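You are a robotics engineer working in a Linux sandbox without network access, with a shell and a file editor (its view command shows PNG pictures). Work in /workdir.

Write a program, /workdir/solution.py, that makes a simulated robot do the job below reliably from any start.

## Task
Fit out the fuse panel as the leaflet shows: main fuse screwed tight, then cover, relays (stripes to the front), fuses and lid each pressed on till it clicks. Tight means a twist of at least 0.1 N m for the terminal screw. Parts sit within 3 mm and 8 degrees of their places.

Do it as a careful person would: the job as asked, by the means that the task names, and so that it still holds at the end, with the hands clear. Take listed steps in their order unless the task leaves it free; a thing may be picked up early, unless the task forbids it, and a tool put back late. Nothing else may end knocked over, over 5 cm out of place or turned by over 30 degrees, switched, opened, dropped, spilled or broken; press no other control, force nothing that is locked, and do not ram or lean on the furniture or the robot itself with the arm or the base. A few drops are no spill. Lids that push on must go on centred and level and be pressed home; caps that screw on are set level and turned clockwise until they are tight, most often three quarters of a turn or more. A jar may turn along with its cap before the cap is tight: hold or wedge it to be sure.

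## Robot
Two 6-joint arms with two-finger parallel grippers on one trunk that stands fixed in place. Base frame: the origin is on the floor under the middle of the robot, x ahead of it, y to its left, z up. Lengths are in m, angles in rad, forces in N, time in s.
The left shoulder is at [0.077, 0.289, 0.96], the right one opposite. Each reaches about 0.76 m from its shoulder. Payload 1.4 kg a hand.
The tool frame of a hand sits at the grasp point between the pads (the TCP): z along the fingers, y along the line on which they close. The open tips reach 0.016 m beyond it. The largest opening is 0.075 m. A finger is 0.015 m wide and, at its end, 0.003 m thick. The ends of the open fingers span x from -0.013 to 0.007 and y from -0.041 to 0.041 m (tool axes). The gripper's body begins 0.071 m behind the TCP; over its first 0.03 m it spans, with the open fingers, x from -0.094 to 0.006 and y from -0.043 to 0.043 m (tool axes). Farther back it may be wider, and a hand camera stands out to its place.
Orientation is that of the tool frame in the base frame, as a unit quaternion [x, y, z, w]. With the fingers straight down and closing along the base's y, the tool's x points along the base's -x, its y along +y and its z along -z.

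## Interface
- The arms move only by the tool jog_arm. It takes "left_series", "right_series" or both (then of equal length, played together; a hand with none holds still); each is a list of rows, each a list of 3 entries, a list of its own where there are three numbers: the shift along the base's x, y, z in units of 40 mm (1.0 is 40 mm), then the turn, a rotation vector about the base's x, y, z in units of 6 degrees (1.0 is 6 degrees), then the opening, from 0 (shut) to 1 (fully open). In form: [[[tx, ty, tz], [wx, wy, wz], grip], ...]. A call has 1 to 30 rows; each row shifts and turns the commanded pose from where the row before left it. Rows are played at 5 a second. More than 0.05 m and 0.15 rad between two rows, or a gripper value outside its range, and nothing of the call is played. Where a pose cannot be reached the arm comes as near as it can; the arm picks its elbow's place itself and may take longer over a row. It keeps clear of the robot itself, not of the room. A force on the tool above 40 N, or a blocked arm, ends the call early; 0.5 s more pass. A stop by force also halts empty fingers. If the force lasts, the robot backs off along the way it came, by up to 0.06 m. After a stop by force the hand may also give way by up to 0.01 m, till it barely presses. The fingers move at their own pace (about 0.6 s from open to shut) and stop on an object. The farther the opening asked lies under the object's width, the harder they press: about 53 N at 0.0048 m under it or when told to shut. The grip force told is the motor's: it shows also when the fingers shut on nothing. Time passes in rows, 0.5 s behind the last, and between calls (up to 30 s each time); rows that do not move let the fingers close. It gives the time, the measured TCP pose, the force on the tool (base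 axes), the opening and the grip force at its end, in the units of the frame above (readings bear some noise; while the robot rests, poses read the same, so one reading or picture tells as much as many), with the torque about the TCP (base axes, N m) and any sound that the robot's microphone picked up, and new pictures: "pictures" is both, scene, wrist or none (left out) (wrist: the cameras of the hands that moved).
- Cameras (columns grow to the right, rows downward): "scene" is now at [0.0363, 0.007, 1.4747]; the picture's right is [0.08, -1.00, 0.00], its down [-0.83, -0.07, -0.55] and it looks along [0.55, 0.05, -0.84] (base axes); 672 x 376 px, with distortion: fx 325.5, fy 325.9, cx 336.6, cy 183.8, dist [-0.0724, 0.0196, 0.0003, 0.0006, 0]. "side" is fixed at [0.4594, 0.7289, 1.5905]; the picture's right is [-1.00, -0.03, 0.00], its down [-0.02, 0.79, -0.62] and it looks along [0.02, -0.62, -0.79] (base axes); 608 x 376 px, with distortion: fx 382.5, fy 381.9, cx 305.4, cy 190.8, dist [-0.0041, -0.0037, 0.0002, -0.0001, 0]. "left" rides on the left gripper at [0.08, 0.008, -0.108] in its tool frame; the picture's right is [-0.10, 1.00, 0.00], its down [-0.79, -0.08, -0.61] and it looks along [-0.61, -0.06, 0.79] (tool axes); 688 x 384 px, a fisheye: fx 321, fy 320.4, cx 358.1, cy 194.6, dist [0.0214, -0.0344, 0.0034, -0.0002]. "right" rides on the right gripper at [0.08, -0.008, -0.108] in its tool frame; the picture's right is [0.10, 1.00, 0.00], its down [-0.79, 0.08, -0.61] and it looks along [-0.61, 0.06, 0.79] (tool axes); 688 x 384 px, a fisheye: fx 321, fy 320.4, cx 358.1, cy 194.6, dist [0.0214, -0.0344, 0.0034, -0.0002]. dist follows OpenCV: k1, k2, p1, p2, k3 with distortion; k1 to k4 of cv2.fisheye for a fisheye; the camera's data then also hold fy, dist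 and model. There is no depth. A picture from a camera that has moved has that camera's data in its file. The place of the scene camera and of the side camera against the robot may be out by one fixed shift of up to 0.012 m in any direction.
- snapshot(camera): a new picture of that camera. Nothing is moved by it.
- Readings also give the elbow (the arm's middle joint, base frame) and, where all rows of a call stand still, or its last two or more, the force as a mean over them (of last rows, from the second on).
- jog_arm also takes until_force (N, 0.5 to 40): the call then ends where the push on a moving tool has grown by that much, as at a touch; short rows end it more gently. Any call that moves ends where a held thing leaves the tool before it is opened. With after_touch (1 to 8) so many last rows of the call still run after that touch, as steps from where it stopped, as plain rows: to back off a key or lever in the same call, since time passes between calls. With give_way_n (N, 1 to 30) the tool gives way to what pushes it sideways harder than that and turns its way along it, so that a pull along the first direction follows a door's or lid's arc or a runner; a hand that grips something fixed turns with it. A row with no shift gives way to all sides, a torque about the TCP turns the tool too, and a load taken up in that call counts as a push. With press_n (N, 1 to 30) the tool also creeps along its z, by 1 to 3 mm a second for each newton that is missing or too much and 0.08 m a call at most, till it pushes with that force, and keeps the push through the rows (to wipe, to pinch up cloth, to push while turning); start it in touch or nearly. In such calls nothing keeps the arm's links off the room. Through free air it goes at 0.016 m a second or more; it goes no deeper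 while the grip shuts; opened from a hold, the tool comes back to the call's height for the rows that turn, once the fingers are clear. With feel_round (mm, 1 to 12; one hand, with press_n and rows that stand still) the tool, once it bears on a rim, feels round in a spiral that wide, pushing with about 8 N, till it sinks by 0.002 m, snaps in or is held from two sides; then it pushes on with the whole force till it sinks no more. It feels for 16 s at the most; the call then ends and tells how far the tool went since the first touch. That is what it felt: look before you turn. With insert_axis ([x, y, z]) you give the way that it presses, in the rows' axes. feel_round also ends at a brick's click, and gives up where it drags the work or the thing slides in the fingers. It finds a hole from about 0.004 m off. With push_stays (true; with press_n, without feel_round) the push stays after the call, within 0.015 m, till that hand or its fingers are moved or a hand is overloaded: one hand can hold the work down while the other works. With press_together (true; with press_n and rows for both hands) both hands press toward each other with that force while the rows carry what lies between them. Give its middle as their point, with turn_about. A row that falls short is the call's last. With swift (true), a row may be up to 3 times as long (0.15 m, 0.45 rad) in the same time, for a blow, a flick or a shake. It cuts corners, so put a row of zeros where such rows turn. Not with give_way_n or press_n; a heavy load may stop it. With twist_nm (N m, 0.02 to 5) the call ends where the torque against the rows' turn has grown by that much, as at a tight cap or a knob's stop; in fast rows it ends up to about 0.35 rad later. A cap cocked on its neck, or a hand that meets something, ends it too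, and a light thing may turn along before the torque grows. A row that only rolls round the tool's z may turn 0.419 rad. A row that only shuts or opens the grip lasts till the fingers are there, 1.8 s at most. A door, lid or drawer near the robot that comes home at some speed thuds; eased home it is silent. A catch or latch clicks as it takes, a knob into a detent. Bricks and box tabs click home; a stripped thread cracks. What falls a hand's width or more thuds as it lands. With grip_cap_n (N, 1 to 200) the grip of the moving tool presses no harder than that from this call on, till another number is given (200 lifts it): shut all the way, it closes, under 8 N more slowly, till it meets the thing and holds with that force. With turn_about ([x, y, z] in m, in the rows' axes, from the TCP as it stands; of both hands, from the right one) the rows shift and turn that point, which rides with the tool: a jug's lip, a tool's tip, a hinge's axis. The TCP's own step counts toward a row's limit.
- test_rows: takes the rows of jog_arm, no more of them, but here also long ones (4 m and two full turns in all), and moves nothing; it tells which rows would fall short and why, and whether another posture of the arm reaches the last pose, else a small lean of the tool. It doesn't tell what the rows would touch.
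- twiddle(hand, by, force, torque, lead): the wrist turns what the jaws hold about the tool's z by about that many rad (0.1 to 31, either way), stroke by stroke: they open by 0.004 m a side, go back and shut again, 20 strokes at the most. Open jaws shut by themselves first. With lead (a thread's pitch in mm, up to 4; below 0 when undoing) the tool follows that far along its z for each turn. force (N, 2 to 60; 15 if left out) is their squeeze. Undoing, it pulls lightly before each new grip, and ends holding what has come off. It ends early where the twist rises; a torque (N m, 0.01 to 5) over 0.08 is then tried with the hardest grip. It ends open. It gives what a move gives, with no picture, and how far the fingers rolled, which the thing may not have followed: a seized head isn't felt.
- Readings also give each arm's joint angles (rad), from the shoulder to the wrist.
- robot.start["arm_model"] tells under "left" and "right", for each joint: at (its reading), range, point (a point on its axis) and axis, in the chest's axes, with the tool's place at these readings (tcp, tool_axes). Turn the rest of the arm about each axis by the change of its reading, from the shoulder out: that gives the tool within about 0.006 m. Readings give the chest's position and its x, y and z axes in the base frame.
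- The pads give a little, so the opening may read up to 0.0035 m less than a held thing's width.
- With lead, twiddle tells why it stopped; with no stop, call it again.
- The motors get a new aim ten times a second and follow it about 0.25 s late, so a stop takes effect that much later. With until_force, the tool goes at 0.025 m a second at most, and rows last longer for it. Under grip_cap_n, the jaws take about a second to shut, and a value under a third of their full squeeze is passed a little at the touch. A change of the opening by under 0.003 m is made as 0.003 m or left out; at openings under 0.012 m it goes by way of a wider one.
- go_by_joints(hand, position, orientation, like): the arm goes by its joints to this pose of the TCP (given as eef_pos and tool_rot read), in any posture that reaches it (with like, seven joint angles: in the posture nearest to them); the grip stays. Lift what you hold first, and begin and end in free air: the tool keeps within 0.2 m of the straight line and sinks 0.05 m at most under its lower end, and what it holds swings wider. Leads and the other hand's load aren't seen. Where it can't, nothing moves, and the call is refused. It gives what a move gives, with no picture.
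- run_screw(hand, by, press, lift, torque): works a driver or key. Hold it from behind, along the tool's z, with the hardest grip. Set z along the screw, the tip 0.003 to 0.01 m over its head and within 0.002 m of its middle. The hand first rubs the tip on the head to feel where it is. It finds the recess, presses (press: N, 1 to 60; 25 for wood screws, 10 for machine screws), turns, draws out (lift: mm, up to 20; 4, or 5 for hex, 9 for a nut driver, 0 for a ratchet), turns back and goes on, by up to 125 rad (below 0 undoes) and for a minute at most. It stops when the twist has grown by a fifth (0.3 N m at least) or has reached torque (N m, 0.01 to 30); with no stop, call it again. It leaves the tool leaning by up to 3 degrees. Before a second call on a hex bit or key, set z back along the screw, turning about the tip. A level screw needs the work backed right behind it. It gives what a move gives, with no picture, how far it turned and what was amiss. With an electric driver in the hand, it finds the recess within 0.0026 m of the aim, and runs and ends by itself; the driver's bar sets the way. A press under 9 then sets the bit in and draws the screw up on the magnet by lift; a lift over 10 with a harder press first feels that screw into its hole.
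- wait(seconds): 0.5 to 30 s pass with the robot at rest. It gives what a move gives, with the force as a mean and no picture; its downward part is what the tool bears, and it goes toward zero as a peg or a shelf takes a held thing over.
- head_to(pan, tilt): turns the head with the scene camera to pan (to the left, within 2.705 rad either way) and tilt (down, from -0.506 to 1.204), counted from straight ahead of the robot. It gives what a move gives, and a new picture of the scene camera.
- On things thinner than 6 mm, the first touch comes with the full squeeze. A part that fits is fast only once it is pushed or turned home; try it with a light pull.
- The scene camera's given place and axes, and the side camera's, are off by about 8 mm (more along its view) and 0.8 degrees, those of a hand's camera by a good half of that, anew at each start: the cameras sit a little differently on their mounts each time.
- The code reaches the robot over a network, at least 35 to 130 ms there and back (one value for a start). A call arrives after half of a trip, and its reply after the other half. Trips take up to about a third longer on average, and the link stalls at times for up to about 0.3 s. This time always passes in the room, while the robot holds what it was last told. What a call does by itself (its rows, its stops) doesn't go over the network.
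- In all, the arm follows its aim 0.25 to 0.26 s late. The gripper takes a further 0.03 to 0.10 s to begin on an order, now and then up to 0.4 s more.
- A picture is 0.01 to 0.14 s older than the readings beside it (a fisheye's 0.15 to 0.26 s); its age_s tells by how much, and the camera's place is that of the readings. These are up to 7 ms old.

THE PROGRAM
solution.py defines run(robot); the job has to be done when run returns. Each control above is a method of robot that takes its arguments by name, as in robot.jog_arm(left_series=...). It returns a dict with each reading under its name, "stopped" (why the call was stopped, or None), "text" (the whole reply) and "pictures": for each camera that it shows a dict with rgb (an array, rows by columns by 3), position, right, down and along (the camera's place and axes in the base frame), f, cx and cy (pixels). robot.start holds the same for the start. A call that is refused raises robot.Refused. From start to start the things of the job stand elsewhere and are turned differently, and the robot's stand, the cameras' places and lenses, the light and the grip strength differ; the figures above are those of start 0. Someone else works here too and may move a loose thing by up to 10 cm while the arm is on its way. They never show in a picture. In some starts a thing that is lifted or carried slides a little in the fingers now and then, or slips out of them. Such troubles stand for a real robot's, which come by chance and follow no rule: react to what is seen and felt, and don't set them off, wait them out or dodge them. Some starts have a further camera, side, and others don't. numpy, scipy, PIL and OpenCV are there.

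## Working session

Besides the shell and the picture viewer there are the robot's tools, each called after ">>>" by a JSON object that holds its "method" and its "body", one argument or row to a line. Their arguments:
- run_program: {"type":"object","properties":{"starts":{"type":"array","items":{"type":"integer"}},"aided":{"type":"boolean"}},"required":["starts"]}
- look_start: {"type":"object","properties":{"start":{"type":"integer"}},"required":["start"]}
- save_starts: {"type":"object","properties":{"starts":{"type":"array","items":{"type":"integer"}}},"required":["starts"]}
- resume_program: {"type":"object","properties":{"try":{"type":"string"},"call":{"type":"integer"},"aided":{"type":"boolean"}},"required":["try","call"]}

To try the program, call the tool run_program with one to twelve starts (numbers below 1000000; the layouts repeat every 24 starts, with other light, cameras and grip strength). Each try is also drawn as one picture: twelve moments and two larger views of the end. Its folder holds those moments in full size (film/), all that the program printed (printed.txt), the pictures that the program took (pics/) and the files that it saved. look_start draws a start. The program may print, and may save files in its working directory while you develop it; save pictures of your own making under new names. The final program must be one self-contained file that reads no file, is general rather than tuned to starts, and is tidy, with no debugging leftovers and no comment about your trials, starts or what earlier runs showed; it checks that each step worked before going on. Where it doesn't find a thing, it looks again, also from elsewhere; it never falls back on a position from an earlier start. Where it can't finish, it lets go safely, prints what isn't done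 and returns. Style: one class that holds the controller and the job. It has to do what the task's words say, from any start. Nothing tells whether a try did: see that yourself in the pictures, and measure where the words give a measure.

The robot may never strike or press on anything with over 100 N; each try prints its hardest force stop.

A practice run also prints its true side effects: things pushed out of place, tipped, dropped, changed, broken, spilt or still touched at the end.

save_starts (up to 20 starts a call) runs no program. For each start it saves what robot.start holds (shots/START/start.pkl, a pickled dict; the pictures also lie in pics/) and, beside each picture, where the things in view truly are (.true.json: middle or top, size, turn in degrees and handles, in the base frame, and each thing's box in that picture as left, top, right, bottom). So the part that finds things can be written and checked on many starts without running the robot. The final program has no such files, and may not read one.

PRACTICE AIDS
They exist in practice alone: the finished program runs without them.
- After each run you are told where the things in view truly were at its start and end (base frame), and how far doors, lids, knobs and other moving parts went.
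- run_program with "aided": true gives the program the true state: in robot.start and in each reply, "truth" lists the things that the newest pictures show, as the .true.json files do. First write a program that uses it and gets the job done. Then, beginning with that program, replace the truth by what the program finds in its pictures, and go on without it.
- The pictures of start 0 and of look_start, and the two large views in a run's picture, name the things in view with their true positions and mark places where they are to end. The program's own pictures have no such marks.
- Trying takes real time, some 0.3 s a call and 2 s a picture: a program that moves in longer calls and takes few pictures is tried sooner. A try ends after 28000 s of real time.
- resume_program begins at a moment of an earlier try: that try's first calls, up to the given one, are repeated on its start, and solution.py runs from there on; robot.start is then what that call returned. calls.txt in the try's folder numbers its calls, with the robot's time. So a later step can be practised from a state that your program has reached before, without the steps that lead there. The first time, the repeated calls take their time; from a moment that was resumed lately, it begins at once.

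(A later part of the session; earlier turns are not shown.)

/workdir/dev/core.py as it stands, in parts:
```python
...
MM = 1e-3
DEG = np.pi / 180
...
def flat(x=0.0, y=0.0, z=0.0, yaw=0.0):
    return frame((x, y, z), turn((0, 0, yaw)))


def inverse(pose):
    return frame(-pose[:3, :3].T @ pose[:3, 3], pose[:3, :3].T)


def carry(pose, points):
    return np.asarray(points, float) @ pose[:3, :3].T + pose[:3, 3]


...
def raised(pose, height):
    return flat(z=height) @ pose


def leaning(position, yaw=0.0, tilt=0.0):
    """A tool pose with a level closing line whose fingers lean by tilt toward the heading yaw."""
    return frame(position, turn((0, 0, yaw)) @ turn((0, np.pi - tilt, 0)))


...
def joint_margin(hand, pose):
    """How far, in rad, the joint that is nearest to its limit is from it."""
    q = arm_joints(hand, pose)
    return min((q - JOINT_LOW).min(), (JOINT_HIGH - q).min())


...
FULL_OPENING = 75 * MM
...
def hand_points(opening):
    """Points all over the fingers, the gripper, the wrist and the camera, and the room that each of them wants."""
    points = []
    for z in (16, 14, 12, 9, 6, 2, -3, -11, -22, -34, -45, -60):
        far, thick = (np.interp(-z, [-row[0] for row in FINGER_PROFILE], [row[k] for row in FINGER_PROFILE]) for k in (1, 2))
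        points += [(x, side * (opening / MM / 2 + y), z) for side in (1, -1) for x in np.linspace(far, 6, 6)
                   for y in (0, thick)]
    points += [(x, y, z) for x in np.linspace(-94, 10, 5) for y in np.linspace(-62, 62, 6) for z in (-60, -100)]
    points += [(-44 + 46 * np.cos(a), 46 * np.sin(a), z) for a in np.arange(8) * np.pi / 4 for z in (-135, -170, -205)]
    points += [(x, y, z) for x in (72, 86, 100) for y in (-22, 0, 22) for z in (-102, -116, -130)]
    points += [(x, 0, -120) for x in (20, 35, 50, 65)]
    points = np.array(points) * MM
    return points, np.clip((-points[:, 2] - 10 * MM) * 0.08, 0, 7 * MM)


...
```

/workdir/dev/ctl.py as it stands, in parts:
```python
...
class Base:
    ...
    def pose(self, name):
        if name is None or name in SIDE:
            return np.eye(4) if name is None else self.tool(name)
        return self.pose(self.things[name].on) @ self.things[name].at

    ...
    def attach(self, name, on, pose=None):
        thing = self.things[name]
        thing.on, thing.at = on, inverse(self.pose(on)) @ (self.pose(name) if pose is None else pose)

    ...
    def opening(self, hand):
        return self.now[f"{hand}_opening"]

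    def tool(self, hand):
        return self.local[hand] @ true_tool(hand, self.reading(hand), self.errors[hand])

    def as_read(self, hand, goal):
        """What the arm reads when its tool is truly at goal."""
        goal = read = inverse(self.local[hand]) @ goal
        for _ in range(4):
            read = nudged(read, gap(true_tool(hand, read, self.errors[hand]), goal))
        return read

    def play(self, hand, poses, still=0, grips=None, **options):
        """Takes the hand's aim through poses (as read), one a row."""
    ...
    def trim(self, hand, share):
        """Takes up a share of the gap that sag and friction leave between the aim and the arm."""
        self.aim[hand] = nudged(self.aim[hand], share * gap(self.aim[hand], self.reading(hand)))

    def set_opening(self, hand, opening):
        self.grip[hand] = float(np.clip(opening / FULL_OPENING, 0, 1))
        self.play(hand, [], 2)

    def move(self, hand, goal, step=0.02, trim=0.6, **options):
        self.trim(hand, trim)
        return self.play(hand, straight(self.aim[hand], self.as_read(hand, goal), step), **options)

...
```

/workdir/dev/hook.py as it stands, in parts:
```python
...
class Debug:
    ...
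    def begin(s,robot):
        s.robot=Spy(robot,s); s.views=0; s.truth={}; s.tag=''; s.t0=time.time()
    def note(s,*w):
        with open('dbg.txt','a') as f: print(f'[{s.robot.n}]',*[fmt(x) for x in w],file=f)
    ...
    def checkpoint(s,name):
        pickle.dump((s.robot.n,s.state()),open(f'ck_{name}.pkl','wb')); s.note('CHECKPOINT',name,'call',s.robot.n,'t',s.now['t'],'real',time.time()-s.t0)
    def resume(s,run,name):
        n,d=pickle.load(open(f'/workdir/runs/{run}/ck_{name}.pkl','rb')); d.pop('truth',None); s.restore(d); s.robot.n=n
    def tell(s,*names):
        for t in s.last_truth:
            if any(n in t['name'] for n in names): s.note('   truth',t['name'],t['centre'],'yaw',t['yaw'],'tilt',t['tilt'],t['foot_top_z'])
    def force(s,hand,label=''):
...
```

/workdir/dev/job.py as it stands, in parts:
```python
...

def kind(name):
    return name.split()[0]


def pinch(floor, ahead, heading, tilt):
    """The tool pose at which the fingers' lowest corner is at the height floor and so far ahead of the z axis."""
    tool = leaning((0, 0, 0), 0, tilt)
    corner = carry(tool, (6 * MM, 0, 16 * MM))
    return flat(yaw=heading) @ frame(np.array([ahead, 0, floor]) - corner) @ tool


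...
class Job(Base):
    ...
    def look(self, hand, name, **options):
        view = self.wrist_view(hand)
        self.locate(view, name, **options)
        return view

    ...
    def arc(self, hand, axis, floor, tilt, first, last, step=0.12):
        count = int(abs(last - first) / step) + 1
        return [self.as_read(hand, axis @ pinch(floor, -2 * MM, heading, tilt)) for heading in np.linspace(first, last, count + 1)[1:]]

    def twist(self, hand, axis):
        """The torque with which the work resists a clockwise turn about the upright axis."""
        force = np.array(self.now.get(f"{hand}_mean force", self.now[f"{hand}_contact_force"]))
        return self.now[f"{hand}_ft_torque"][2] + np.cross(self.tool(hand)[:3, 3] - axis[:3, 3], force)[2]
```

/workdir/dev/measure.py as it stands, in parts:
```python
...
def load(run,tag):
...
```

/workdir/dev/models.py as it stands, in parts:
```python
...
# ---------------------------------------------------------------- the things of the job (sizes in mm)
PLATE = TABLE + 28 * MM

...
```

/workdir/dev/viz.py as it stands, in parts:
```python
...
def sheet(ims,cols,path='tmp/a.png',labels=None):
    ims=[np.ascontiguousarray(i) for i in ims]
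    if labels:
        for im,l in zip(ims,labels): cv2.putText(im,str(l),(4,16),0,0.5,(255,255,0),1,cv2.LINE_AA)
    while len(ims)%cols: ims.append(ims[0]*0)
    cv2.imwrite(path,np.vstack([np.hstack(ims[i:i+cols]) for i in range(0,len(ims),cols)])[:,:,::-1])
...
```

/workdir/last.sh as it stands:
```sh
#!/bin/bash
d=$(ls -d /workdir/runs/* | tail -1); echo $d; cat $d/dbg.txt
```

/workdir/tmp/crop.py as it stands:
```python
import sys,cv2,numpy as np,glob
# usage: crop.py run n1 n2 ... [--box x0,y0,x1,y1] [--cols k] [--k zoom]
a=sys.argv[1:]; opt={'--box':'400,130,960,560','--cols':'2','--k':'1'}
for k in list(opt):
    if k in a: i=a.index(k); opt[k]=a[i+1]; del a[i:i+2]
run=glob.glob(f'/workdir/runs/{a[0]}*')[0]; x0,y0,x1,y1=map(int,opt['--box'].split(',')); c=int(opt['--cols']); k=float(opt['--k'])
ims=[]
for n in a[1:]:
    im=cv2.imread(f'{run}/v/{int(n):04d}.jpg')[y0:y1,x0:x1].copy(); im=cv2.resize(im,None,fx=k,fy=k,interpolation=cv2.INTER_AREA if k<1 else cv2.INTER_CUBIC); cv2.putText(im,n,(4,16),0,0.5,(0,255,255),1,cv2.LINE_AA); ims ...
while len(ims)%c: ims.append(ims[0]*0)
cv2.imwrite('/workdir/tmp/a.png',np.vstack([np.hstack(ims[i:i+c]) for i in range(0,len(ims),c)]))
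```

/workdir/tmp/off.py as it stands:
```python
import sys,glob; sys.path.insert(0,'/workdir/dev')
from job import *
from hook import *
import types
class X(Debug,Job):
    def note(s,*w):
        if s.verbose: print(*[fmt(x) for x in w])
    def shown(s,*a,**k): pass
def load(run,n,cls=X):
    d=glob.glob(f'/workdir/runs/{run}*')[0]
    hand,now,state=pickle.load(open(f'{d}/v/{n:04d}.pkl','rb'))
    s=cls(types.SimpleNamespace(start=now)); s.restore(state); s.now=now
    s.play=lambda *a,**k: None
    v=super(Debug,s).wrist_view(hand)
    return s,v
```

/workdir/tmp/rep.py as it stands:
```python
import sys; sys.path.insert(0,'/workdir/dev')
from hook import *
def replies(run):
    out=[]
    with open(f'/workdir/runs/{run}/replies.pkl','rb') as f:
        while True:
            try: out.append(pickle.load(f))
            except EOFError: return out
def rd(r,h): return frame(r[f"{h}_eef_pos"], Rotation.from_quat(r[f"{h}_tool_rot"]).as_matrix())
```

```bash
cd /workdir; ./last.sh | grep -v "locate panel\|travel room"
```

```text
/workdir/runs/017_start16
[60] locate cover 0.76 114 [-4.88  4.40 -1.48] [ 0.03  0.05 -1.51]
[60] plan cover right heading 180 tilt 20.00 margin 0.50 room 10.10
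[63] locate cover 0.73 83 [-0.22 -0.79 -0.63] [ 0.00 -0.01 -0.55]
[65] locate cover 0.78 88 [ 0.88 -0.62 -0.46] [ 0.01 -0.00  0.13]
[67] miss [-0.34 -0.60 -0.45]
[68] shut t 100.80 tip [ 112.06 -384.70  -11.60] F [-2.07  0.15  0.31] M [ 0.00 -0.02  0.02] open 28.50 53.20
[69] locate cover 0.53 48 [ 0.98  0.25 -0.35] [-0.02 -0.02  0.28]
[69] miss [ 0.57 -0.25 -0.05]
[69] fit cover 0.76 69 [-0.85  0.04 -0.70] [ 0.21  0.75 -0.00]
[70] lifted t 103.20 tip [ 112.26 -384.52   19.37] F [-1.60  0.70 -0.10] M [-0.02 -0.04 -0.01] open 28.50 53.20
[71] fit cover 0.81 74 [-0.26 -0.01 -0.20] [-0.08  0.04 -0.05]
[73] fit cover 0.80 74 [ 0.06 -0.03 -0.05] [-0.17 -0.07  0.15]
[75] fit cover 0.63 56 [-0.78  0.19  0.86] [ 0.33  1.34 -0.36]
[75]  off seat [-1.21  0.23 31.41] [-0.08  1.51 -0.34]
[75] ([0.462, -0.103, 0.818], 90.0, 0)
[75] CHECKPOINT cover_over call 75 t 111.10 real 66.32
[76] z 25.00 F [-1.30 -1.10  0.70] off [-0.75  0.17 25.41] [ 0.10  0.25 -0.02] 
[78] z 22.00 F [-0.30 -0.50  1.00] off [-0.14  0.01 22.58] [0.25 0.18 0.05] ([0.462, -0.103, 0.809], 90.0, 2)
[79] z 19.00 F [-0.90 -0.10  0.40] off [-0.45 -0.19 19.78] [0.25 0.07 0.05] 
[80] z 16.00 F [ 0.40 -0.30  1.20] off [-0.80 -0.70 17.26] [0.24 0.29 0.04] 
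[82] z 13.00 F [-1.70  0.00  9.70] off [-1.02 -0.39 17.20] [0.18 0.21 0.07] ([0.462, -0.103, 0.804], 90.0, 2)
[83] z 10.00 F [-4.30 -2.00 10.60] off [-1.29 -0.23 16.26] [0.07 0.33 0.09] 
[84] z 7.00 F [-3.90 -0.30 17.00] off [-1.21  0.02 15.55] [ 0.16  0.33 -0.04] 
[86] z 4.00 F [-5.50 -1.50 18.90] off [-0.80 -0.49 15.75] [0.06 0.28 0.10] ([0.462, -0.102, 0.803], 90.0, 0)
[87] z 1.00 F [-6.10 -0.30 19.10] off [ 1.71 -0.28 11.01] [ 0.18 -0.16  0.19] 
[88] z -2.00 F [-7.50 -1.60 18.80] off [ 3.49 -0.02  7.12] [ 0.18 -0.51  0.20] 
[90] z -5.00 F [-4.50 -2.80 21.40] off [ 2.46 -0.29  6.22] [ 0.20 -0.41  0.22] ([0.462, -0.103, 0.793], 90.0, 13)
[91] z -8.00 F [-4.80  0.00 26.90] off [ 2.60 -0.25  5.67] [ 0.07 -0.29  0.13] 
[92] z -11.00 F [-4.60 -0.80 29.60] off [3.14 0.10 3.36] [ 0.20 -0.30  0.22] 
[94] z -14.00 F [-4.50 -0.70 30.00] off [4.67 0.78 0.42] [ 0.42 -0.74  0.18] ([0.462, -0.103, 0.793], 90.0, 13)
[95] z -17.00 F [-5.70 -1.50 32.80] off [ 5.94  1.42 -0.86] [ 0.53 -0.96  0.16] 
[98] fit cover 0.50 56 [-0.21 -0.33  2.41] [-0.61  0.19 -0.47]
[98] ([0.462, -0.103, 0.793], 90.0, 12)
[98] CHECKPOINT cover_done call 98 t 130.90 real 136.36
[100] locate relay rack 0.42 252 [-1.18  1.69 -4.43] [0.02 0.12 0.46]
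[100] plan relay 10 right heading 0 tilt 20.00 margin 0.57 room 3.88
[103] locate relay rack 0.31 195 [ 1.35  0.84 -2.04] [-0.05 -0.05  1.76]
[103] fit relay 10 0.34 37 [-2.27  0.04 -0.05] [ 0.00 -0.05 -0.73]
[105] locate relay rack 0.29 161 [ 1.86  1.54 -1.06] [-0.02 -0.08  1.84]
[107] miss [ 0.44  0.61 -0.03]
[108] shut t 142.90 tip [-152.84 -215.98   11.50] F [-0.76 -0.52  0.43] M [ 0.01 -0.03 -0.01] open 27.40 52.30
[109] locate relay rack 0.29 117 [ 0.30  1.76 -0.38] [-0.02  0.04  2.03]
[109] miss [0.34 0.17 0.57]
[109] fit relay 10 0.47 40 [-0.38 -0.04 -0.17] [ 0.30  0.23 -0.04]
[110] lifted t 145.40 tip [-152.49 -216.18   44.43] F [ 0.30 -0.60 -1.70] M [0.01 0.03 0.00] open 27.40 52.80
[111] locate relay rack 0.32 135 [ 1.35  0.49 -1.15] [-0.03  0.05  1.90]
[111] fit relay 10 0.34 29 [-0.05  0.13  0.06] [ 0.07 -0.02 -0.02]
[113] fit relay 10 0.36 31 [ 0.01 -0.14 -0.01] [0.17 0.04 0.01]
[115] fit relay 10 0.39 33 [ 0.02  0.15 -0.01] [-0.21  0.03  0.02]
[115]  off seat [-0.70 -0.14 14.81] [0.08 0.27 0.04]
[115] ([0.489, -0.06, 0.787], -90.0, 1)
[115] CHECKPOINT relay_over call 115 t 152.80 real 196.43
[116] z 11.00 F [-1.10 -0.40  2.90] off [-0.73 -0.30 13.57] [0.19 0.14 0.06] 
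[118] z 8.00 F [-0.90 -0.10  5.80] off [-0.68 -0.09 11.81] [0.19 0.13 0.04] ([0.489, -0.06, 0.784], -90.0, 1)
[119] z 5.00 F [-0.30 -0.30  9.70] off [-0.54 -0.50 10.03] [0.19 0.13 0.04] 
[120] z 2.00 F [-1.30  0.10 11.80] off [-0.99 -0.30  9.25] [0.19 0.02 0.04] 
[122] z -1.00 F [-2.90 -0.40 15.20] off [-0.66 -0.08  9.27] [0.30 0.09 0.12] ([0.489, -0.06, 0.781], -90.0, 1)
[123]    << jog_arm 159.50  heard: snap
[123] z -4.00 F [-2.30 -0.80 15.70] off [-0.81  0.44  5.74] [ 0.31 -0.13  0.12] 
[124] z -7.00 F [-2.70 -2.70 19.40] off [-0.54 -0.74  4.97] [ 0.19 -0.25  0.09] 
[126] z -10.00 F [-2.50 -0.50 23.50] off [-0.78  0.15  5.54] [-0.42 -0.43  0.24] ([0.489, -0.06, 0.778], -90.0, 1)
[127] z -13.00 F [-6.10 -0.50 29.40] off [-0.74 -0.46  4.05] [-0.44 -0.44  0.35] 
[128] z -16.00 F [-4.40 -0.40 29.10] off [-2.41 -1.14  1.27] [-0.42 -0.10  0.24] 
[130] z -19.00 F [-6.80 -1.60 30.30] off [-2.36 -1.23 -0.85] [-0.66 -0.11  0.31] ([0.489, -0.06, 0.778], -90.0, 0)
[131] z -22.00 F [-7.40 -2.60 32.40] off [-3.22 -1.83 -1.91] [-0.66  0.12  0.31] 
[134] fit relay 10 0.75 80 [-0.60  0.15 -0.19] [-0.19  1.40 -0.18]
[134] ([0.489, -0.06, 0.778], -90.0, 0)
[134] CHECKPOINT relay_done call 134 t 169.10 real 245.95
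[137] locate fuse rack 0.76 647 [ 3.48  3.59 -2.61] [ 0.34  0.18 -1.37]
[137] plan fuse 01 left heading 0 tilt 15.00 margin 0.72 room 8.80
[140] locate fuse rack 0.71 490 [-0.14  0.51 -0.66] [ 0.21  0.12 -0.12]
[140] fit fuse 01 0.80 63 [-0.46 -0.05 -0.02] [-0.02 -0.01 -0.03]
[142] locate fuse rack 0.69 513 [ 0.23  0.15 -0.61] [0.30 0.06 0.03]
[144] miss [-1.22  0.49  0.76]
[145] shut t 185.80 tip [-22.48 323.87   7.47] F [ 0.08 -0.04  0.86] M [0.04 0.03 0.01] open 8.00 53.10
[146] locate fuse rack 0.65 459 [ 0.01 -0.52 -0.42] [ 0.28 -0.08 -0.19]
[146] miss [-1.55 -0.38  0.94]
[146] fit fuse 01 0.52 25 [ 0.17 -0.28 -0.08] [-0.95 -0.12 -0.03]
[147] lifted t 188.40 tip [-23.62 323.50  40.84] F [-0.30 -0.30 -1.10] M [ 0.04 -0.04 -0.01] open 8.00 53.00
[148] locate fuse rack 0.70 442 [ 0.31 -0.17  0.31] [0.14 0.05 0.11]
[148] fit fuse 01 0.55 26 [ 0.18 -0.10 -0.05] [-0.68 -0.31 -0.23]
[150] fit fuse 01 0.56 25 [ 0.03  0.01 -0.13] [-0.60  0.12 -0.01]
[152] fit fuse 01 0.60 25 [ 0.07 -0.00 -0.09] [-0.44  0.01  0.02]
[152]  off seat [-0.47 -0.25 14.71] [-0.61  0.20 -0.12]
[152] ([0.489, 0.122, 0.79], -90.0, 1)
[152] CHECKPOINT fuse_over call 152 t 195.30 real 309.27
[153] z 12.50 F [-0.80  0.70  1.40] off [ 0.06 -0.45 12.45] [-0.29  0.19  0.14] 
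[155] z 9.50 F [-3.70  0.80  2.80] off [ 0.95 -0.26 11.43] [-0.21  0.16  0.26] ([0.49, 0.122, 0.786], -89.0, 1)
[156] z 6.50 F [ 2.10 -1.30  3.80] off [ 0.62 -0.64  8.35] [-0.09  0.04  0.27] 
[157] z 3.50 F [-0.50  0.50  4.70] off [ 0.42 -0.52  6.66] [-0.09  0.04  0.27] 
[159] z 0.50 F [-0.10  0.10  8.10] off [ 0.21 -0.87  5.55] [-0.16  0.01 -0.02] ([0.489, 0.122, 0.781], -90.0, 2)
[160] z -2.50 F [-2.90  0.70 11.50] off [ 0.05 -0.16  3.45] [-0.17 -0.10 -0.03] 
[161] z -5.50 F [-2.80  1.60 16.00] off [ 0.21 -0.19  2.39] [-0.05  0.01 -0.01] 
[162]    << jog_arm 203.70  heard: snap
[163] z -8.50 F [ 0.00  0.30 16.50] off [ 0.07 -0.75 -0.28] [-0.05 -0.04 -0.14] ([0.489, 0.122, 0.775], -90.0, 2)
[164] z -11.50 F [ 0.10  1.00 22.00] off [ 0.08 -0.29 -1.36] [ 0.06 -0.04 -0.12] 
[165] z -14.50 F [-1.80  0.60 25.10] off [-0.01 -0.48 -1.76] [ 0.07 -0.04 -0.12] 
[167] z -17.50 F [-2.80  1.60 28.40] off [ 0.07 -0.70 -0.47] [-0.10 -0.09 -0.18] ([0.489, 0.122, 0.775], -90.0, 1)
[168] z -20.50 F [-3.40  0.40 30.50] off [-2.65  1.28 -5.40] [ 0.24  0.38 -0.25] 
[169] z -23.50 F [-4.30  1.30 33.70] off [-2.98  1.48 -6.67] [ 0.24  0.49 -0.24] 
[172] fit fuse 01 0.91 79 [ 0.70 -0.43 -0.30] [-0.54 -0.60  0.10]
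[172] ([0.489, 0.122, 0.775], -90.0, 0)
[172] CHECKPOINT fuse_done call 172 t 212.70 real 359.95
[174] locate lid 0.64 216 [ 4.16 -1.99 -1.18] [-0.01  0.28  1.29]
[174] plan lid left heading 0 tilt 15.00 margin 0.45 room 25.45
[177] locate lid 0.62 197 [-0.22 -0.52 -0.03] [ 0.17  0.18 -0.18]
[179] locate lid 0.57 185 [-0.31  0.74 -0.18] [ 0.07  0.10 -0.11]
[181] miss [-0.84  0.63 -0.03]
[182] shut t 224.60 tip [ 93.16 315.36  24.47] F [1.35 0.32 1.43] M [-0.12  0.29 -0.06] open 69.50 52.60
[183] locate lid 0.60 182 [ 0.33 -0.43  0.10] [0.05 0.08 0.05]
[183] miss [-0.62  0.47  0.19]
[183] fit lid 0.60 181 [-0.14 -0.04 -0.01] [0.03 0.17 0.06]
[184] lifted t 227.20 tip [ 91.73 313.64  54.72] F [ 2.50  0.10 -2.10] M [-0.01  0.00  0.00] open 69.50 52.70
[185] fit lid 0.71 215 [ 0.03 -0.03 -0.15] [ 0.00  0.16 -0.08]
[186]    << jog_arm 230.60 stopped in row 9 (left hand): the arm was blocked; the commanded pose is now the measured one stops so far: 1 | stopped in row 9 (left hand): the arm was blocked; the commanded pose is now the measured one
[186] Traceback (most recent call last):
  File "solution.py", line 37, in run
    s.fit_in('lid',[P@flat(0,0,-0.0084,a) for a in (0,np.pi)],'left',0.04,'lid')
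    ~~~~~~~~^^^^^^^^^^^^^^^^^^^^^^^^^^^^^^^^^^^^^^^^^^^^^^^^^^^^^^^^^^^^^^^^^^^^
  File "solution.py", line 13, in fit_in
    s.travel(h,goal(entry+0.02))
    ~~~~~~~~^^^^^^^^^^^^^^^^^^^^
  File "/workdir/dev/ctl.py", line 150, in travel
    raise Trouble(f"the {hand} arm was stopped on its way: {self.now['stopped']}")
ctl.Trouble: the left arm was stopped on its way: stopped in row 9 (left hand): the arm was blocked; the commanded pose is now the measured one
```

```bash
cd /workdir; ./last.sh | grep "^\[18[3-6]\]" | cut -c1-150 | head -12; ls runs/017_start16/film; cat > tmp/t23.py <<'E'
from rep import *
R=replies('017_start16'); h='left'
np.set_printoptions(precision=3)
for n,k,kw,r in R:
    if n>=185: print(n,np.array([a+b for a,b,_ in kw['left_series']]),r['text'][:900])
E
cd tmp; python t23.py; python crop.py 017 65 75 100 115 --box 300,100,1060,660 --k 0.8
```

```text
[183] locate lid 0.60 182 [ 0.33 -0.43  0.10] [0.05 0.08 0.05]
[183] miss [-0.62  0.47  0.19]
[183] fit lid 0.60 181 [-0.14 -0.04 -0.01] [0.03 0.17 0.06]
[184] lifted t 227.20 tip [ 91.73 313.64  54.72] F [ 2.50  0.10 -2.10] M [-0.01  0.00  0.00] open 69.50 52.70
[185] fit lid 0.71 215 [ 0.03 -0.03 -0.15] [ 0.00  0.16 -0.08]
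[185] travel room 57.88 lift 0
[186]    << jog_arm 230.60 stopped in row 9 (left hand): the arm was blocked; the commanded pose is now the measured one stops so far: 1 | stopped in 
[186] Traceback (most recent call last):
00_87s.png
01_99s.png
02_108s.png
03_120s.png
04_134s.png
05_141s.png
06_158s.png
07_167s.png
08_186s.png
09_207s.png
10_218s.png
11_231s.png
185 [[0.000 0.000 0.000 0.000 0.000 0.000]] t: 227.9
left_eef_pos: [0.5548, 0.3263, 0.8393]
left_tool_rot: [0.036, 0.988, -0.016, 0.148]
left_contact_force: [1.4, 0.8, -2.1]
left_mean force: [1.66, -0.12, -2.39]
left_ft_torque: [-0.04, 0.01, -0.02]
left_opening: 0.0695
left_finger_force: 53.2
left_joint angles: [-0.063, 0.862, 0.0, 1.148, 0.838, 1.508, -0.127]
left_elbow: [0.2802, 0.3139, 1.1321]
right_eef_pos: [0.2768, -0.4783, 0.9706]
right_tool_rot: [-0.003, 0.999, 0.014, -0.035]
right_contact_force: [0.0, 0.6, 0.7]
right_mean force: [-0.45, 0.17, -0.1]
right_ft_torque: [-0.03, 0.0, -0.02]
right_opening: 0.0372
right_finger_force: 0.0
right_joint angles: [-0.59, 0.234, 0.0, 1.614, 1.367, 1.588, -0.595]
right_elbow: [0.1269, -0.3452, 1.2171]
left joints allow a turn about the tool's z of: [1.92, -2.269]
chest position: [-0.0001, 0.0001, 0.9599]
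chest axes: [[1.0, 0.0, 0.0], [0.0, 1.0, 0.0], [0.0, 0.0, 1.0]]
head pan, tilt: [-0.0
186 [[ 0.005 -0.860  0.126 -0.041  0.064  0.084]
 [-0.050 -0.859  0.127 -0.035  0.053  0.085]
 [-0.105 -0.853  0.128 -0.031  0.041  0.085]
 [-0.160 -0.844  0.128 -0.028  0.030  0.085]
 [-0.214 -0.831  0.128 -0.027  0.018  0.085]
 [-0.267 -0.814  0.129 -0.028  0.006  0.085]
 [-0.318 -0.794  0.129 -0.030 -0.005  0.084]
 [-0.368 -0.770  0.130 -0.034 -0.016  0.083]
 [-0.416 -0.743  0.130 -0.040 -0.026  0.082]
 [-0.462 -0.713  0.130 -0.047 -0.036  0.081]] t: 230.6
left_eef_pos: [0.5319, 0.2082, 0.9082]
left_tool_rot: [0.055, 0.947, 0.256, 0.186]
left_contact_force: [-2.9, 3.2, 2.3]
left_ft_torque: [0.17, 0.01, -0.02]
left_opening: 0.0699
left_finger_force: 53.3
left_joint angles: [0.377, 0.827, 0.0, 1.028, 1.059, 2.18, 0.188]
left_elbow: [0.259, 0.2211, 1.1389]
right_eef_pos: [0.2769, -0.4784, 0.9709]
right_tool_rot: [-0.003, 0.999, 0.013, -0.035]
right_contact_force: [-0.5, -0.3, -0.3]
right_ft_torque: [-0.03, -0.01, 0.02]
right_opening: 0.0372
right_finger_force: 0.1
right_joint angles: [-0.588, 0.234, 0.0, 1.614, 1.365, 1.588, -0.595]
right_elbow: [0.1269, -0.3452, 1.2171]
left joints allow a turn about the tool's z of: [2.269, -1.92]
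chest position: [-0.0002, -0.0, 0.9599]
chest axes: [[1.0, -0.0003, 0.0], [0.0003, 1.0, 0.0], [0.0, 0.0, 1.0]]
head pan, tilt: [-0.002, 0.949]
stops so far: 1
stopped in row 9 (left hand): the arm was blo
```

View /workdir/tmp/a.png

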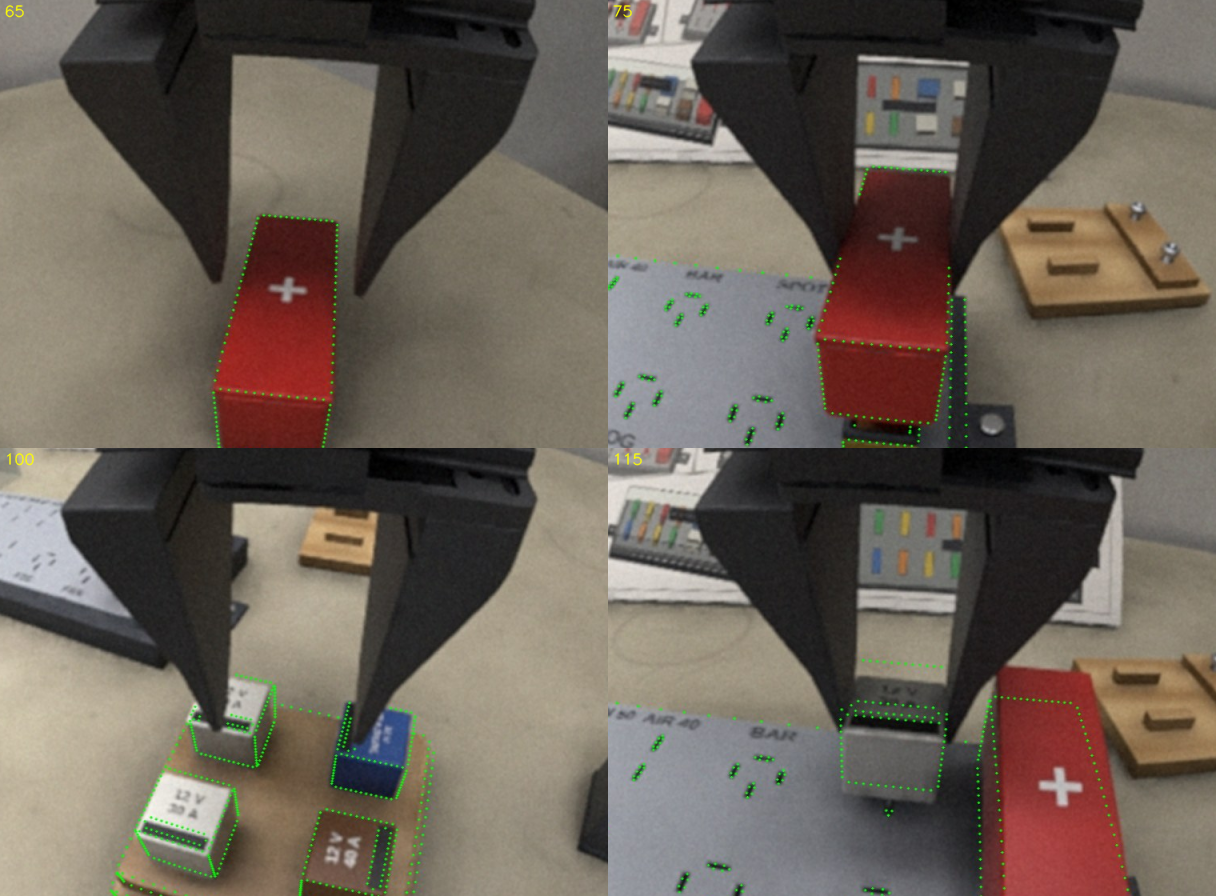

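```bash
cd /workdir; cat > tmp/t24.py <<'E'
from rep import *
import glob,json
seen={}
for f in sorted(glob.glob('../shots/*/pics/*.true.json')):
    d=json.load(open(f)); d=d if isinstance(d,list) else d.get('things',d)
    for t in d:
        seen.setdefault(t['name'],set()).add(str({k:v for k,v in t.items() if k in('size','foot_top_z')}))
for k,v in seen.items(): print(k,list(v)[:3])
print(t)
R=replies('017_start16')
for n,k,kw,r in R:
    if n in(98,134,172):
        for t in r['truth']:
            if abs(t['centre'][0]-.47)<.04 and abs(t['centre'][1])<.14: print(n,{k:v for k,v in t.items() if k not in('box','boxes')})
E
cd tmp; python t24.py; cat ../dev/measure.py | head -60
```

```text
main fuse ["{'size': [0.019, 0.068, 0.015], 'foot_top_z': [0.756, 0.771]}", "{'size': [0.019, 0.068, 0.015], 'foot_top_z': [0.749, 0.773]}"]
green fuse ["{'size': [0.009, 0.029, 0.034], 'foot_top_z': [0.753, 0.788]}"]
yellow fuse ["{'size': [0.009, 0.029, 0.034], 'foot_top_z': [0.753, 0.788]}"]
red fuse ["{'size': [0.009, 0.029, 0.034], 'foot_top_z': [0.753, 0.788]}"]
orange fuse ["{'size': [0.009, 0.029, 0.034], 'foot_top_z': [0.753, 0.788]}"]
blue fuse ["{'size': [0.009, 0.029, 0.034], 'foot_top_z': [0.753, 0.788]}"]
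blue relay ["{'size': [0.028, 0.028, 0.037], 'foot_top_z': [0.755, 0.792]}"]
white relay ["{'size': [0.028, 0.028, 0.037], 'foot_top_z': [0.755, 0.792]}"]
brown relay ["{'size': [0.028, 0.028, 0.037], 'foot_top_z': [0.755, 0.792]}"]
terminal cover ["{'size': [0.029, 0.081, 0.03], 'foot_top_z': [0.74, 0.769]}"]
fuse panel lid ["{'size': [0.275, 0.111, 0.064], 'foot_top_z': [0.74, 0.804]}"]
fuse holder ["{'size': [0.16, 0.11, 0.026], 'foot_top_z': [0.74, 0.766]}"]
terminal screw ["{'size': [0.011, 0.011, 0.016], 'foot_top_z': [0.752, 0.768]}"]
relay holder ["{'size': [0.12, 0.11, 0.026], 'foot_top_z': [0.74, 0.766]}"]
stubby screwdriver ["{'size': [0.095, 0.036, 0.033], 'foot_top_z': [0.745, 0.843]}"]
{'name': 'terminal cover', 'centre': [0.718, -0.249, 0.755], 'size': [0.029, 0.081, 0.03], 'yaw': -101.0, 'tilt': 0, 'foot_top_z': [0.74, 0.769], 'box': [401, 323, 448, 359]}
98 {'name': 'main fuse', 'centre': [0.465, -0.103, 0.787], 'size': [0.019, 0.068, 0.015], 'yaw': -90.0, 'tilt': 0, 'foot_top_z': [0.78, 0.795]}
98 {'name': 'terminal cover', 'centre': [0.462, -0.103, 0.793], 'size': [0.029, 0.081, 0.03], 'yaw': 90.0, 'tilt': 12, 'foot_top_z': [0.77, 0.816]}
134 {'name': 'main fuse', 'centre': [0.465, -0.103, 0.787], 'size': [0.019, 0.068, 0.015], 'yaw': -90.0, 'tilt': 0, 'foot_top_z': [0.78, 0.795]}
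134 {'name': 'white relay', 'centre': [0.489, -0.06, 0.778], 'size': [0.028, 0.028, 0.037], 'yaw': -90.0, 'tilt': 0, 'foot_top_z': [0.759, 0.796]}
134 {'name': 'terminal cover', 'centre': [0.462, -0.104, 0.793], 'size': [0.029, 0.081, 0.03], 'yaw': 90.0, 'tilt': 12, 'foot_top_z': [0.77, 0.816]}
172 {'name': 'main fuse', 'centre': [0.465, -0.103, 0.787], 'size': [0.019, 0.068, 0.015], 'yaw': -90.0, 'tilt': 0, 'foot_top_z': [0.78, 0.795]}
172 {'name': 'green fuse', 'centre': [0.489, 0.122, 0.775], 'size': [0.009, 0.029, 0.034], 'yaw': -90.0, 'tilt': 0, 'foot_top_z': [0.758, 0.792]}
172 {'name': 'white relay', 'centre': [0.489, -0.06, 0.778], 'size': [0.028, 0.028, 0.037], 'yaw': -90.0, 'tilt': 0, 'foot_top_z': [0.759, 0.796]}
172 {'name': 'terminal cover', 'centre': [0.462, -0.103, 0.793], 'size': [0.029, 0.081, 0.03], 'yaw': 90.0, 'tilt': 12, 'foot_top_z': [0.77, 0.816]}
import sys; sys.path.insert(0,'/workdir/dev')
from viz import *
np.set_printoptions(linewidth=200,suppress=True,precision=2)
def load(run,tag):
    L=pickle.load(open(f'/workdir/runs/{run}/log.pkl','rb'))
    out=[]
    for r in L:
        if r['tag'] in tag.split(',') and r.get('pictures'):
            v=make_view(r['pictures'][r['hand']]); v.hand=r['hand']; v.r=r
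            v.read=frame(r[v.hand+'_eef_pos'],Rotation.from_quat(r[v.hand+'_tool_rot']).as_matrix())
            v.pose0=v.pose.copy()
            out.append(v)
    return out
def finger_block(v):
    # rough occluder for shut fingers and body in tool frame
    T=v.pose@inverse(inverse(v.read)@v.pose0)
    return [solid(T,box((-60,8),(-6,6),(-10,18))),solid(T,box((-60,8),(-16,16),(-30,-10))),solid(T,box((-90,10),(-30,30),(-80,-30))),solid(T,box((-90,15),(-60,60),(-120,-62)))]
def bundle(views,poses,f,p,free,reaches=(4,3,2,2,1.5,1.5),doubt=(10e-3,0.05),verbose=True):
    """views fixed, poses[i] object pose for view i; f(p)->model"""
    p=dict(p); poses=[x.copy() for x in poses]; n=len(free)
    for reach in reaches:
        M=f(p); D=[]
        for k in free:
            q=dict(p); q[k]+=1e-4; m2=f(q).marks
            D.append((m2[:,:3]-M.marks[:,:3])/1e-4 if len(m2)==len(M.marks) else M.marks[:,:3]*0)
        D=np.array(D).reshape(n,len(M.marks),3)
        rows=[]
        for i,(v,P) in enumerate(zip(views,poses)):
            pts=carry(P,M.marks[:,:3]); sh=in_picture(v,project(v,pts))
            sh[sh]=~hidden(v.pose[:3,3],pts[sh],solids_of(M,P,0.1*MM)+finger_block(v))
            marks=M.marks[sh]
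            if len(marks)<5: continue
            _,normals,offsets,strength=edge_profiles(v,marks,P,int(np.ceil(reach)))
            peaks=(strength[:,1:-1]>=strength[:,:-2])&(strength[:,1:-1]>strength[:,2:])
            liking=peaks*np.sqrt(strength[:,1:-1])*np.exp(-0.5*(offsets[1:-1]/(0.8*reach))**2)
            best,r=liking.argmax(1)+1,np.arange(len(marks))
            b,t,a=(strength[r,best+k] for k in(-1,0,1))
            found=offsets[best]+0.25*(b-a)/np.minimum(b-2*t+a,-1e-9)
            trust=peaks.any(1)*np.clip((t-0.03)/0.12,0,1)
            sl=pixel_slopes(v,marks,P,normals)
            J=np.zeros((len(marks),n+6*len(views))); J[:,n+6*i:n+6*i+6]=sl
            J[:,:n]=np.einsum('kmj,mj->mk',D[:,sh]@P[:3,:3].T,sl[:,:3])
            rows.append((J,found,trust))
        J=np.vstack([r[0] for r in rows]); found=np.concatenate([r[1] for r in rows]); trust=np.concatenate([r[2] for r in rows])
        reg=np.r_[[1/2.0**2]*n,np.tile(np.r_[[1/doubt[0]**2]*3,[1/doubt[1]**2]*3],len(views))]
        step=np.zeros(J.shape[1])
        for w in(reach,reach/2,reach/3,reach/3):
            W=trust/(1+((found-J@step)/w)**2)**2
            H=J.T@(J*W[:,None])+np.diag(reg); step=np.linalg.solve(H,J.T@(W*found))
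        for k,d in zip(free,step): p[k]+=d
        poses=[nudged(P,step[n+6*i:n+6*i+6]) for i,P in enumerate(poses)]
    e=found-J@step; good=(trust>0.15)&(np.abs(e)<0.8)
    sd=np.sqrt(np.diag(np.linalg.inv(H)))[:n]*0.4
    if verbose:
        print('match',round(good.mean(),2),'rms',round(np.sqrt((e[good]**2).mean()),2))
        print(', '.join(f'{k}={p[k]:.2f}({s:.2f})' for k,s in zip(free,sd)))
    return p,poses
```

```bash
cd /workdir; sed -i 's/PLATE = TABLE + 28 \* MM/PLATE = TABLE + 30 * MM/' dev/models.py; sed -i 's/for z in (16, 14, 12, 9, 6, 2, -3/for z in (17.3, 15, 12, 9, 6, 2, -3/' dev/core.py; sed -i 's/corner = carry(tool, (6 \* MM, 0, 16 \* MM))/corner = carry(tool, CORNER)/; s/^def kind(name):/CORNER = np.array([6, 0, 17.3]) * MM\n\n\ndef kind(name):/; s/pinch(floor, -2 \* MM, heading, tilt)) for/pinch(floor, -0.7 * MM, heading, tilt)) for/' dev/job.py
python - <<'E'
import pickle,glob
for d in sorted(glob.glob('/workdir/runs/00[68]_start*')):
    L=pickle.load(open(d+'/log.pkl','rb'))
    F=[round(max(r['left_finger_force'],r['right_finger_force']),1) for e in L for r in (e if isinstance(e,(tuple,list)) else [e]) if isinstance(r,dict) and 'left_finger_force' in r]
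    print(d[-11:],max(F),end='; ')
E
cat > solution.py <<'E'
import sys; sys.path.insert(0,'/workdir/dev')
from job import *
from hook import *
class X(Debug,Job): pass
def run(robot):
    s=X(robot); s.begin(robot); s.resume('014_start16','screw_down'); s.robot.n=106
    try:
        h='right'; P=s.pose('panel'); name='screw 0'; p=s.plan_; s.trim(h,1)
        axis=P@flat(0.0254,-0.113,0.0153); tilt=p.tilt
        lo,hi=-50*DEG,50*DEG
        def tr(): return [(t['centre'][2],t['yaw']) for t in s.now.get('truth') or [] if 'screw' in t['name'] and t['centre'][0]<.55]
        def log(*l): s.note(*l,'t',s.now['t'],'open',s.opening(h)*1e3,'twist',round(s.twist(h,axis),3),'F',np.array(s.now[h+'_contact_force']),'c',carry(inverse(axis)@s.tool(h),CORNER)/MM,tr())
        s.attach(name,'panel',raised(axis,0.003)); turned=1147*DEG
        wide=0.0155/FULL_OPENING; s.hits=0
        for k in range(16):
            z=max(6*MM-turned/2/np.pi*MM,0)
            floor=max(z-0.5*MM,1.0*MM)
            back=s.arc(h,axis,floor+2.5*MM,tilt,lo,hi,0.3); down=s.as_read(h,axis@pinch(floor,-0.7*MM,hi,tilt))
            rows=[s.aim[h]]+back+[back[-1],down,down]
            s.play(h,rows,grips=[wide]*(len(rows)-1)+[0],swift=True)
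            log(k,'shut')
            if k==2: s.look(h,'panel')
            if turned<1950*DEG:
                s.play(h,s.arc(h,axis,floor,tilt,hi,lo,0.25),1,swift=True,**({'pictures':'wrist'} if k%2==0 else {})); log(k); turned+=hi-lo
            else:
                if not hasattr(s,'ck'): s.ck=1; s.checkpoint('nearly')
                for a in np.arange(hi,lo+1e-3,-10*DEG):
                    s.play(h,s.arc(h,axis,floor,tilt,a,a-10*DEG),pictures='wrist'); log(k,round(a/DEG-10))
                    if s.opening(h)<0.005: break
                    s.hits+=(s.twist(h,axis)>0.09)
                if s.opening(h)<0.005 or s.hits>6: break
        s.set_opening(h,0.018); s.move(h,raised(s.tool(h),0.02)); s.look(h,'panel'); s.tell('screw')
    except Exception: s.note(traceback.format_exc()); raise
E
```

```text
/006_start1 39.3; 006_start10 46.0; 006_start16 41.5; /008_start0 0.1; /008_start1 0.1; 008_start10 0.1; 008_start11 0.1; /008_start2 0.2; /008_start3 0.2; /008_start4 0.1; /008_start5 0.1; /008_start6 0.1; /008_start7 0.2; /008_start8 0.1; /008_start9 0.1; 
```

>>> {"method": "resume_program", "body": {
  "try": "016_start16",
  "call": 106,
  "aided": true
}}

```text
start 16: the program ran to its end; ended at 245 s after 36 calls; force stops 0; side effects: none; picture: runs/018_start16/film.png
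truly, at the start (base frame, m): main fuse middle [0.581, -0.187, 0.763], turned -81.0 degrees; green fuse middle [0.44, 0.332, 0.771], turned -91.0 degrees; yellow fuse middle [0.393, 0.369, 0.771], turned -91.0 degrees; red fuse middle [0.391, 0.261, 0.771], turned -91.0 degrees; orange fuse middle [0.439, 0.296, 0.771], turned -91.0 degrees; blue fuse middle [0.392, 0.333, 0.771], turned -91.0 degrees; orange fuse middle [0.441, 0.368, 0.771], turned -91.0 degrees; yellow fuse middle [0.439, 0.26, 0.771], turned -91.0 degrees; green fuse middle [0.391, 0.297, 0.771], turned -91.0 degrees; blue relay middle [0.372, -0.259, 0.773], turned -172.0 degrees; white relay middle [0.312, -0.206, 0.773], turned -82.0 degrees; white relay middle [0.363, -0.199, 0.773], turned -82.0 degrees; brown relay middle [0.32, -0.266, 0.773], turned 8.0 degrees; terminal screw middle [0.611, -0.241, 0.76], turned -81.0 degrees; terminal cover middle [0.571, -0.374, 0.755], turned 52.0 degrees; fuse panel lid middle [0.555, 0.327, 0.772], turned -95.0 degrees
truly, at the end (base frame, m): main fuse middle [0.465, -0.103, 0.787], turned -90.0 degrees; green fuse middle [0.44, 0.332, 0.771], turned -91.0 degrees; yellow fuse middle [0.393, 0.369, 0.771], turned -91.0 degrees; red fuse middle [0.391, 0.261, 0.771], turned -91.0 degrees; orange fuse middle [0.439, 0.296, 0.771], turned -91.0 degrees; blue fuse middle [0.392, 0.333, 0.771], turned -91.0 degrees; orange fuse middle [0.441, 0.368, 0.771], turned -91.0 degrees; yellow fuse middle [0.439, 0.26, 0.771], turned -91.0 degrees; green fuse middle [0.391, 0.297, 0.771], turned -91.0 degrees; blue relay middle [0.372, -0.259, 0.773], turned -172.0 degrees; white relay middle [0.312, -0.206, 0.773], turned -82.0 degrees; white relay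 middle [0.363, -0.199, 0.773], turned -82.0 degrees; brown relay middle [0.32, -0.266, 0.773], turned 8.0 degrees; terminal screw middle [0.568, -0.248, 0.76], turned -81.0 degrees; terminal screw middle [0.491, -0.103, 0.782], turned -76.0 degrees; terminal cover middle [0.571, -0.374, 0.755], turned 52.0 degrees
```

```bash
cd /workdir; ./last.sh
```

```text
/workdir/runs/018_start16
[107] 0 shut t 174.60 open 9.50 twist -0.0120 F [-1.30 -0.50  6.60] c [0.07 0.68 2.20] [(0.784, 76.0)]
[108] 0 t 176.80 open 9.50 twist -0.0060 F [-1.60 -0.50  6.10] c [ 1.56 -0.79  3.11] [(0.784, -24.0)]
[109] 1 shut t 179.80 open 9.50 twist 0.0050 F [-3.70 -0.70  7.80] c [-0.75  0.75  2.45] [(0.784, -24.0)]
[110] 1 t 182.00 open 9.50 twist 0.0280 F [0.60 0.60 8.40] c [ 0.99 -0.42  3.63] [(0.783, -123.0)]
[111] 2 shut t 185.00 open 9.50 twist 0.0070 F [-3.90 -1.70  6.70] c [-0.24  0.91  1.93] [(0.783, -119.0)]
[112] locate panel 0.66 379 [-0.83  0.77  0.15] [0.20 0.21 0.09]
[113] 2 t 188.20 open 9.50 twist 0.0060 F [-2.00 -1.40  4.40] c [ 1.61 -0.31  3.16] [(0.783, 142.0)]
[114] 3 shut t 191.20 open 9.10 twist 0.0210 F [-2.50 -1.60  9.50] c [-0.87  1.38  2.66] [(0.783, 141.0)]
[115] 3 t 193.40 open 9.10 twist 0.0260 F [1.30 1.70 8.10] c [ 1.62 -0.65  3.99] [(0.783, 41.0)]
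[116]    << jog_arm 196.60 stopped in row 10 (right hand): the held thing left the tool; the commanded pose is now the measured one stopped in row 10 (right hand): the held thing left the tool; the commanded pose is now the measured one
[116] 4 shut t 196.60 open 0.00 twist 0.0110 F [-0.30  0.20  2.60] c [6.06 4.90 2.94] [(0.783, 43.0)]
[117] 4 t 198.80 open 0.00 twist 0.0060 F [-0.40 -1.10  0.80] c [7.96 2.57 4.40] [(0.783, 43.0)]
[118] 5 shut t 206.30 open 9.10 twist -0.0300 F [-0.70 -1.00  5.90] c [0.58 0.65 2.82] [(0.783, 44.0)]
[119] 5 t 208.60 open 9.10 twist 0.0220 F [-0.30 -1.40  2.40] c [1.42 0.26 3.78] [(0.783, -56.0)]
[120] 6 shut t 211.50 open 9.50 twist -0.0090 F [-0.70 -0.70  4.60] c [-0.66  0.99  2.38] [(0.783, -56.0)]
[121] 6 t 213.70 open 9.10 twist 0.0140 F [-0.50 -1.50  2.10] c [0.73 1.07 3.47] [(0.782, -156.0)]
[122] 7 shut t 216.80 open 9.10 twist -0.0210 F [-0.70 -0.20  1.90] c [-0.32  0.36  2.81] [(0.782, -156.0)]
[123] 7 t 218.90 open 9.10 twist 0.0670 F [-1.80 -0.70  4.00] c [0.72 0.69 3.55] [(0.782, 105.0)]
[124] 8 shut t 221.90 open 9.10 twist -0.0300 F [-1.40 -0.70  6.10] c [-0.72  1.02  2.47] [(0.782, 109.0)]
[125] 8 t 224.10 open 9.10 twist 0.0220 F [-2.40 -1.80  3.80] c [0.71 0.98 3.35] [(0.782, 11.0)]
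[126] 9 shut t 227.10 open 9.10 twist 0.0110 F [-0.50 -0.70  4.90] c [-0.69  0.20  2.78] [(0.782, 21.0)]
[126] CHECKPOINT nearly call 126 t 227.10 real 120.65
[127] 9 40 t 228.10 open 9.10 twist -0.0200 F [-1.10 -0.50  2.90] c [-1.17  0.58  2.57] [(0.782, 11.0)]
[128] 9 30 t 229.10 open 9.10 twist 0.0050 F [ 0.60 -0.90  6.30] c [-1.16  0.63  2.67] [(0.782, 2.0)]
[129] 9 20 t 230.10 open 9.10 twist 0.0380 F [-1.90 -2.00  2.60] c [-1.51  0.34  2.35] [(0.782, -8.0)]
[130] 9 10 t 231.10 open 9.10 twist 0.0160 F [-2.60 -1.50  3.60] c [-1.38  0.23  2.34] [(0.782, -18.0)]
[131] 9 0 t 232.10 open 9.10 twist 0.0290 F [-1.80 -1.50  3.80] c [-1.41  0.56  2.23] [(0.782, -28.0)]
[132] 9 -10 t 233.10 open 9.10 twist 0.0420 F [-2.70 -1.70  2.20] c [-1.19  0.77  2.58] [(0.782, -38.0)]
[133] 9 -20 t 234.10 open 9.10 twist 0.0590 F [-1.30 -1.80  2.00] c [-0.69  0.26  2.66] [(0.782, -47.0)]
[134] 9 -30 t 235.10 open 9.10 twist -0.0070 F [-1.00 -0.10  4.30] c [-0.39  0.43  3.03] [(0.782, -57.0)]
[135] 9 -40 t 236.10 open 9.10 twist 0.0050 F [-2.80 -2.00  3.00] c [-0.10  0.80  3.17] [(0.782, -67.0)]
[136] 9 -50 t 237.10 open 9.10 twist 0.0980 F [-2.20 -0.50  3.00] c [0.57 0.74 3.10] [(0.782, -71.0)]
[137] 10 shut t 240.10 open 9.10 twist -0.0700 F [-1.70 -0.90  2.10] c [0.14 1.41 3.06] [(0.782, -71.0)]
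[138] 10 40 t 241.10 open 8.70 twist 0.12 F [ 0.80 -0.90  4.50] c [0.27 1.81 2.87] [(0.782, -74.0)]
[139]    << jog_arm 242.30 stopped in row 2 (right hand): the held thing left the tool; the commanded pose is now the measured one stopped in row 2 (right hand): the held thing left the tool; the commanded pose is now the measured one
[139] 10 30 t 242.30 open 0.00 twist 0.0300 F [-0.10 -0.10  3.40] c [2.69 0.95 4.33] [(0.782, -76.0)]
[142] locate panel 0.76 449 [-1.15  1.09  0.49] [0.09 0.17 0.14]
[142]    truth terminal screw [0.568, -0.248, 0.76] yaw -81.00 tilt 0 [0.752, 0.768]
[142]    truth terminal screw [0.491, -0.103, 0.782] yaw -76.00 tilt 0 [0.774, 0.79]
```

```bash
cd /workdir; cat > tmp/t25.py <<'E'
from off import *
import json
for px,py in((0.465,0.01),(0.52,0.05),(0.58,0.05),(0.62,0.0),(0.63,0.10),(0.65,0.10)):
    out=[]
    for t in range(10,56,10):
        ok=[a for a in range(-120,180,5) if joint_margin('right',leaning((px+.0254,py-.113,0.872),a*DEG,t*DEG))>0.12]
        out.append((t,ok[0],ok[-1],len(ok)*5) if ok else None)
    print(px,py,round(np.hypot(px+.0254-.06,py-.113+.3),3),out)
for d in sorted(glob.glob('../shots/*'),key=lambda d:int(d.split('/')[-1])):
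    T=[t for f in glob.glob(d+'/pics/*.true.json') for t in (lambda d:d if isinstance(d,list) else d.get('things',d))(json.load(open(f))) if 'driver' in t['name']]
    if T:
        t=T[0]; print(d[9:],t['centre'],t['yaw'],t['tilt'],t['foot_top_z'],'r',round(np.hypot(t['centre'][0]-.06,t['centre'][1]+.3),3))
E
cd tmp; python t25.py; cat > t26.py <<'E'
from off import *
ims=[]
for run,n in (('017',60),('017',63),('017',100),('017',103)):
    s,v=load(run,n); ims.append(cv2.resize(up(v,1,1.4)[::-1,::-1],None,fx=1,fy=1))
sheet(ims,2,'a.png')
E
python t26.py
```

```text
0.465 0.01 0.473 [(10, -80, 130, 215), (20, -65, 115, 185), (30, -60, 110, 175), (40, -60, 110, 175), (50, -55, 105, 165)]
0.52 0.05 0.54 [None, (20, -5, 60, 70), (30, -35, 90, 130), (40, -45, 95, 145), (50, -45, 100, 150)]
0.58 0.05 0.595 [None, None, None, (40, -20, 65, 90), (50, -30, 80, 115)]
0.62 0.0 0.615 [None, None, None, (40, -15, 50, 70), (50, -30, 65, 100)]
0.63 0.1 0.661 [None, None, None, None, (50, 5, 50, 50)]
0.65 0.1 0.679 [None, None, None, None, None]
3 [0.493, -0.362, 0.794] -71.0 84 [0.745, 0.843] r 0.437
4 [0.424, -0.319, 0.794] -105.0 84 [0.745, 0.843] r 0.364
12 [0.502, -0.329, 0.794] -104.0 84 [0.745, 0.843] r 0.443
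```

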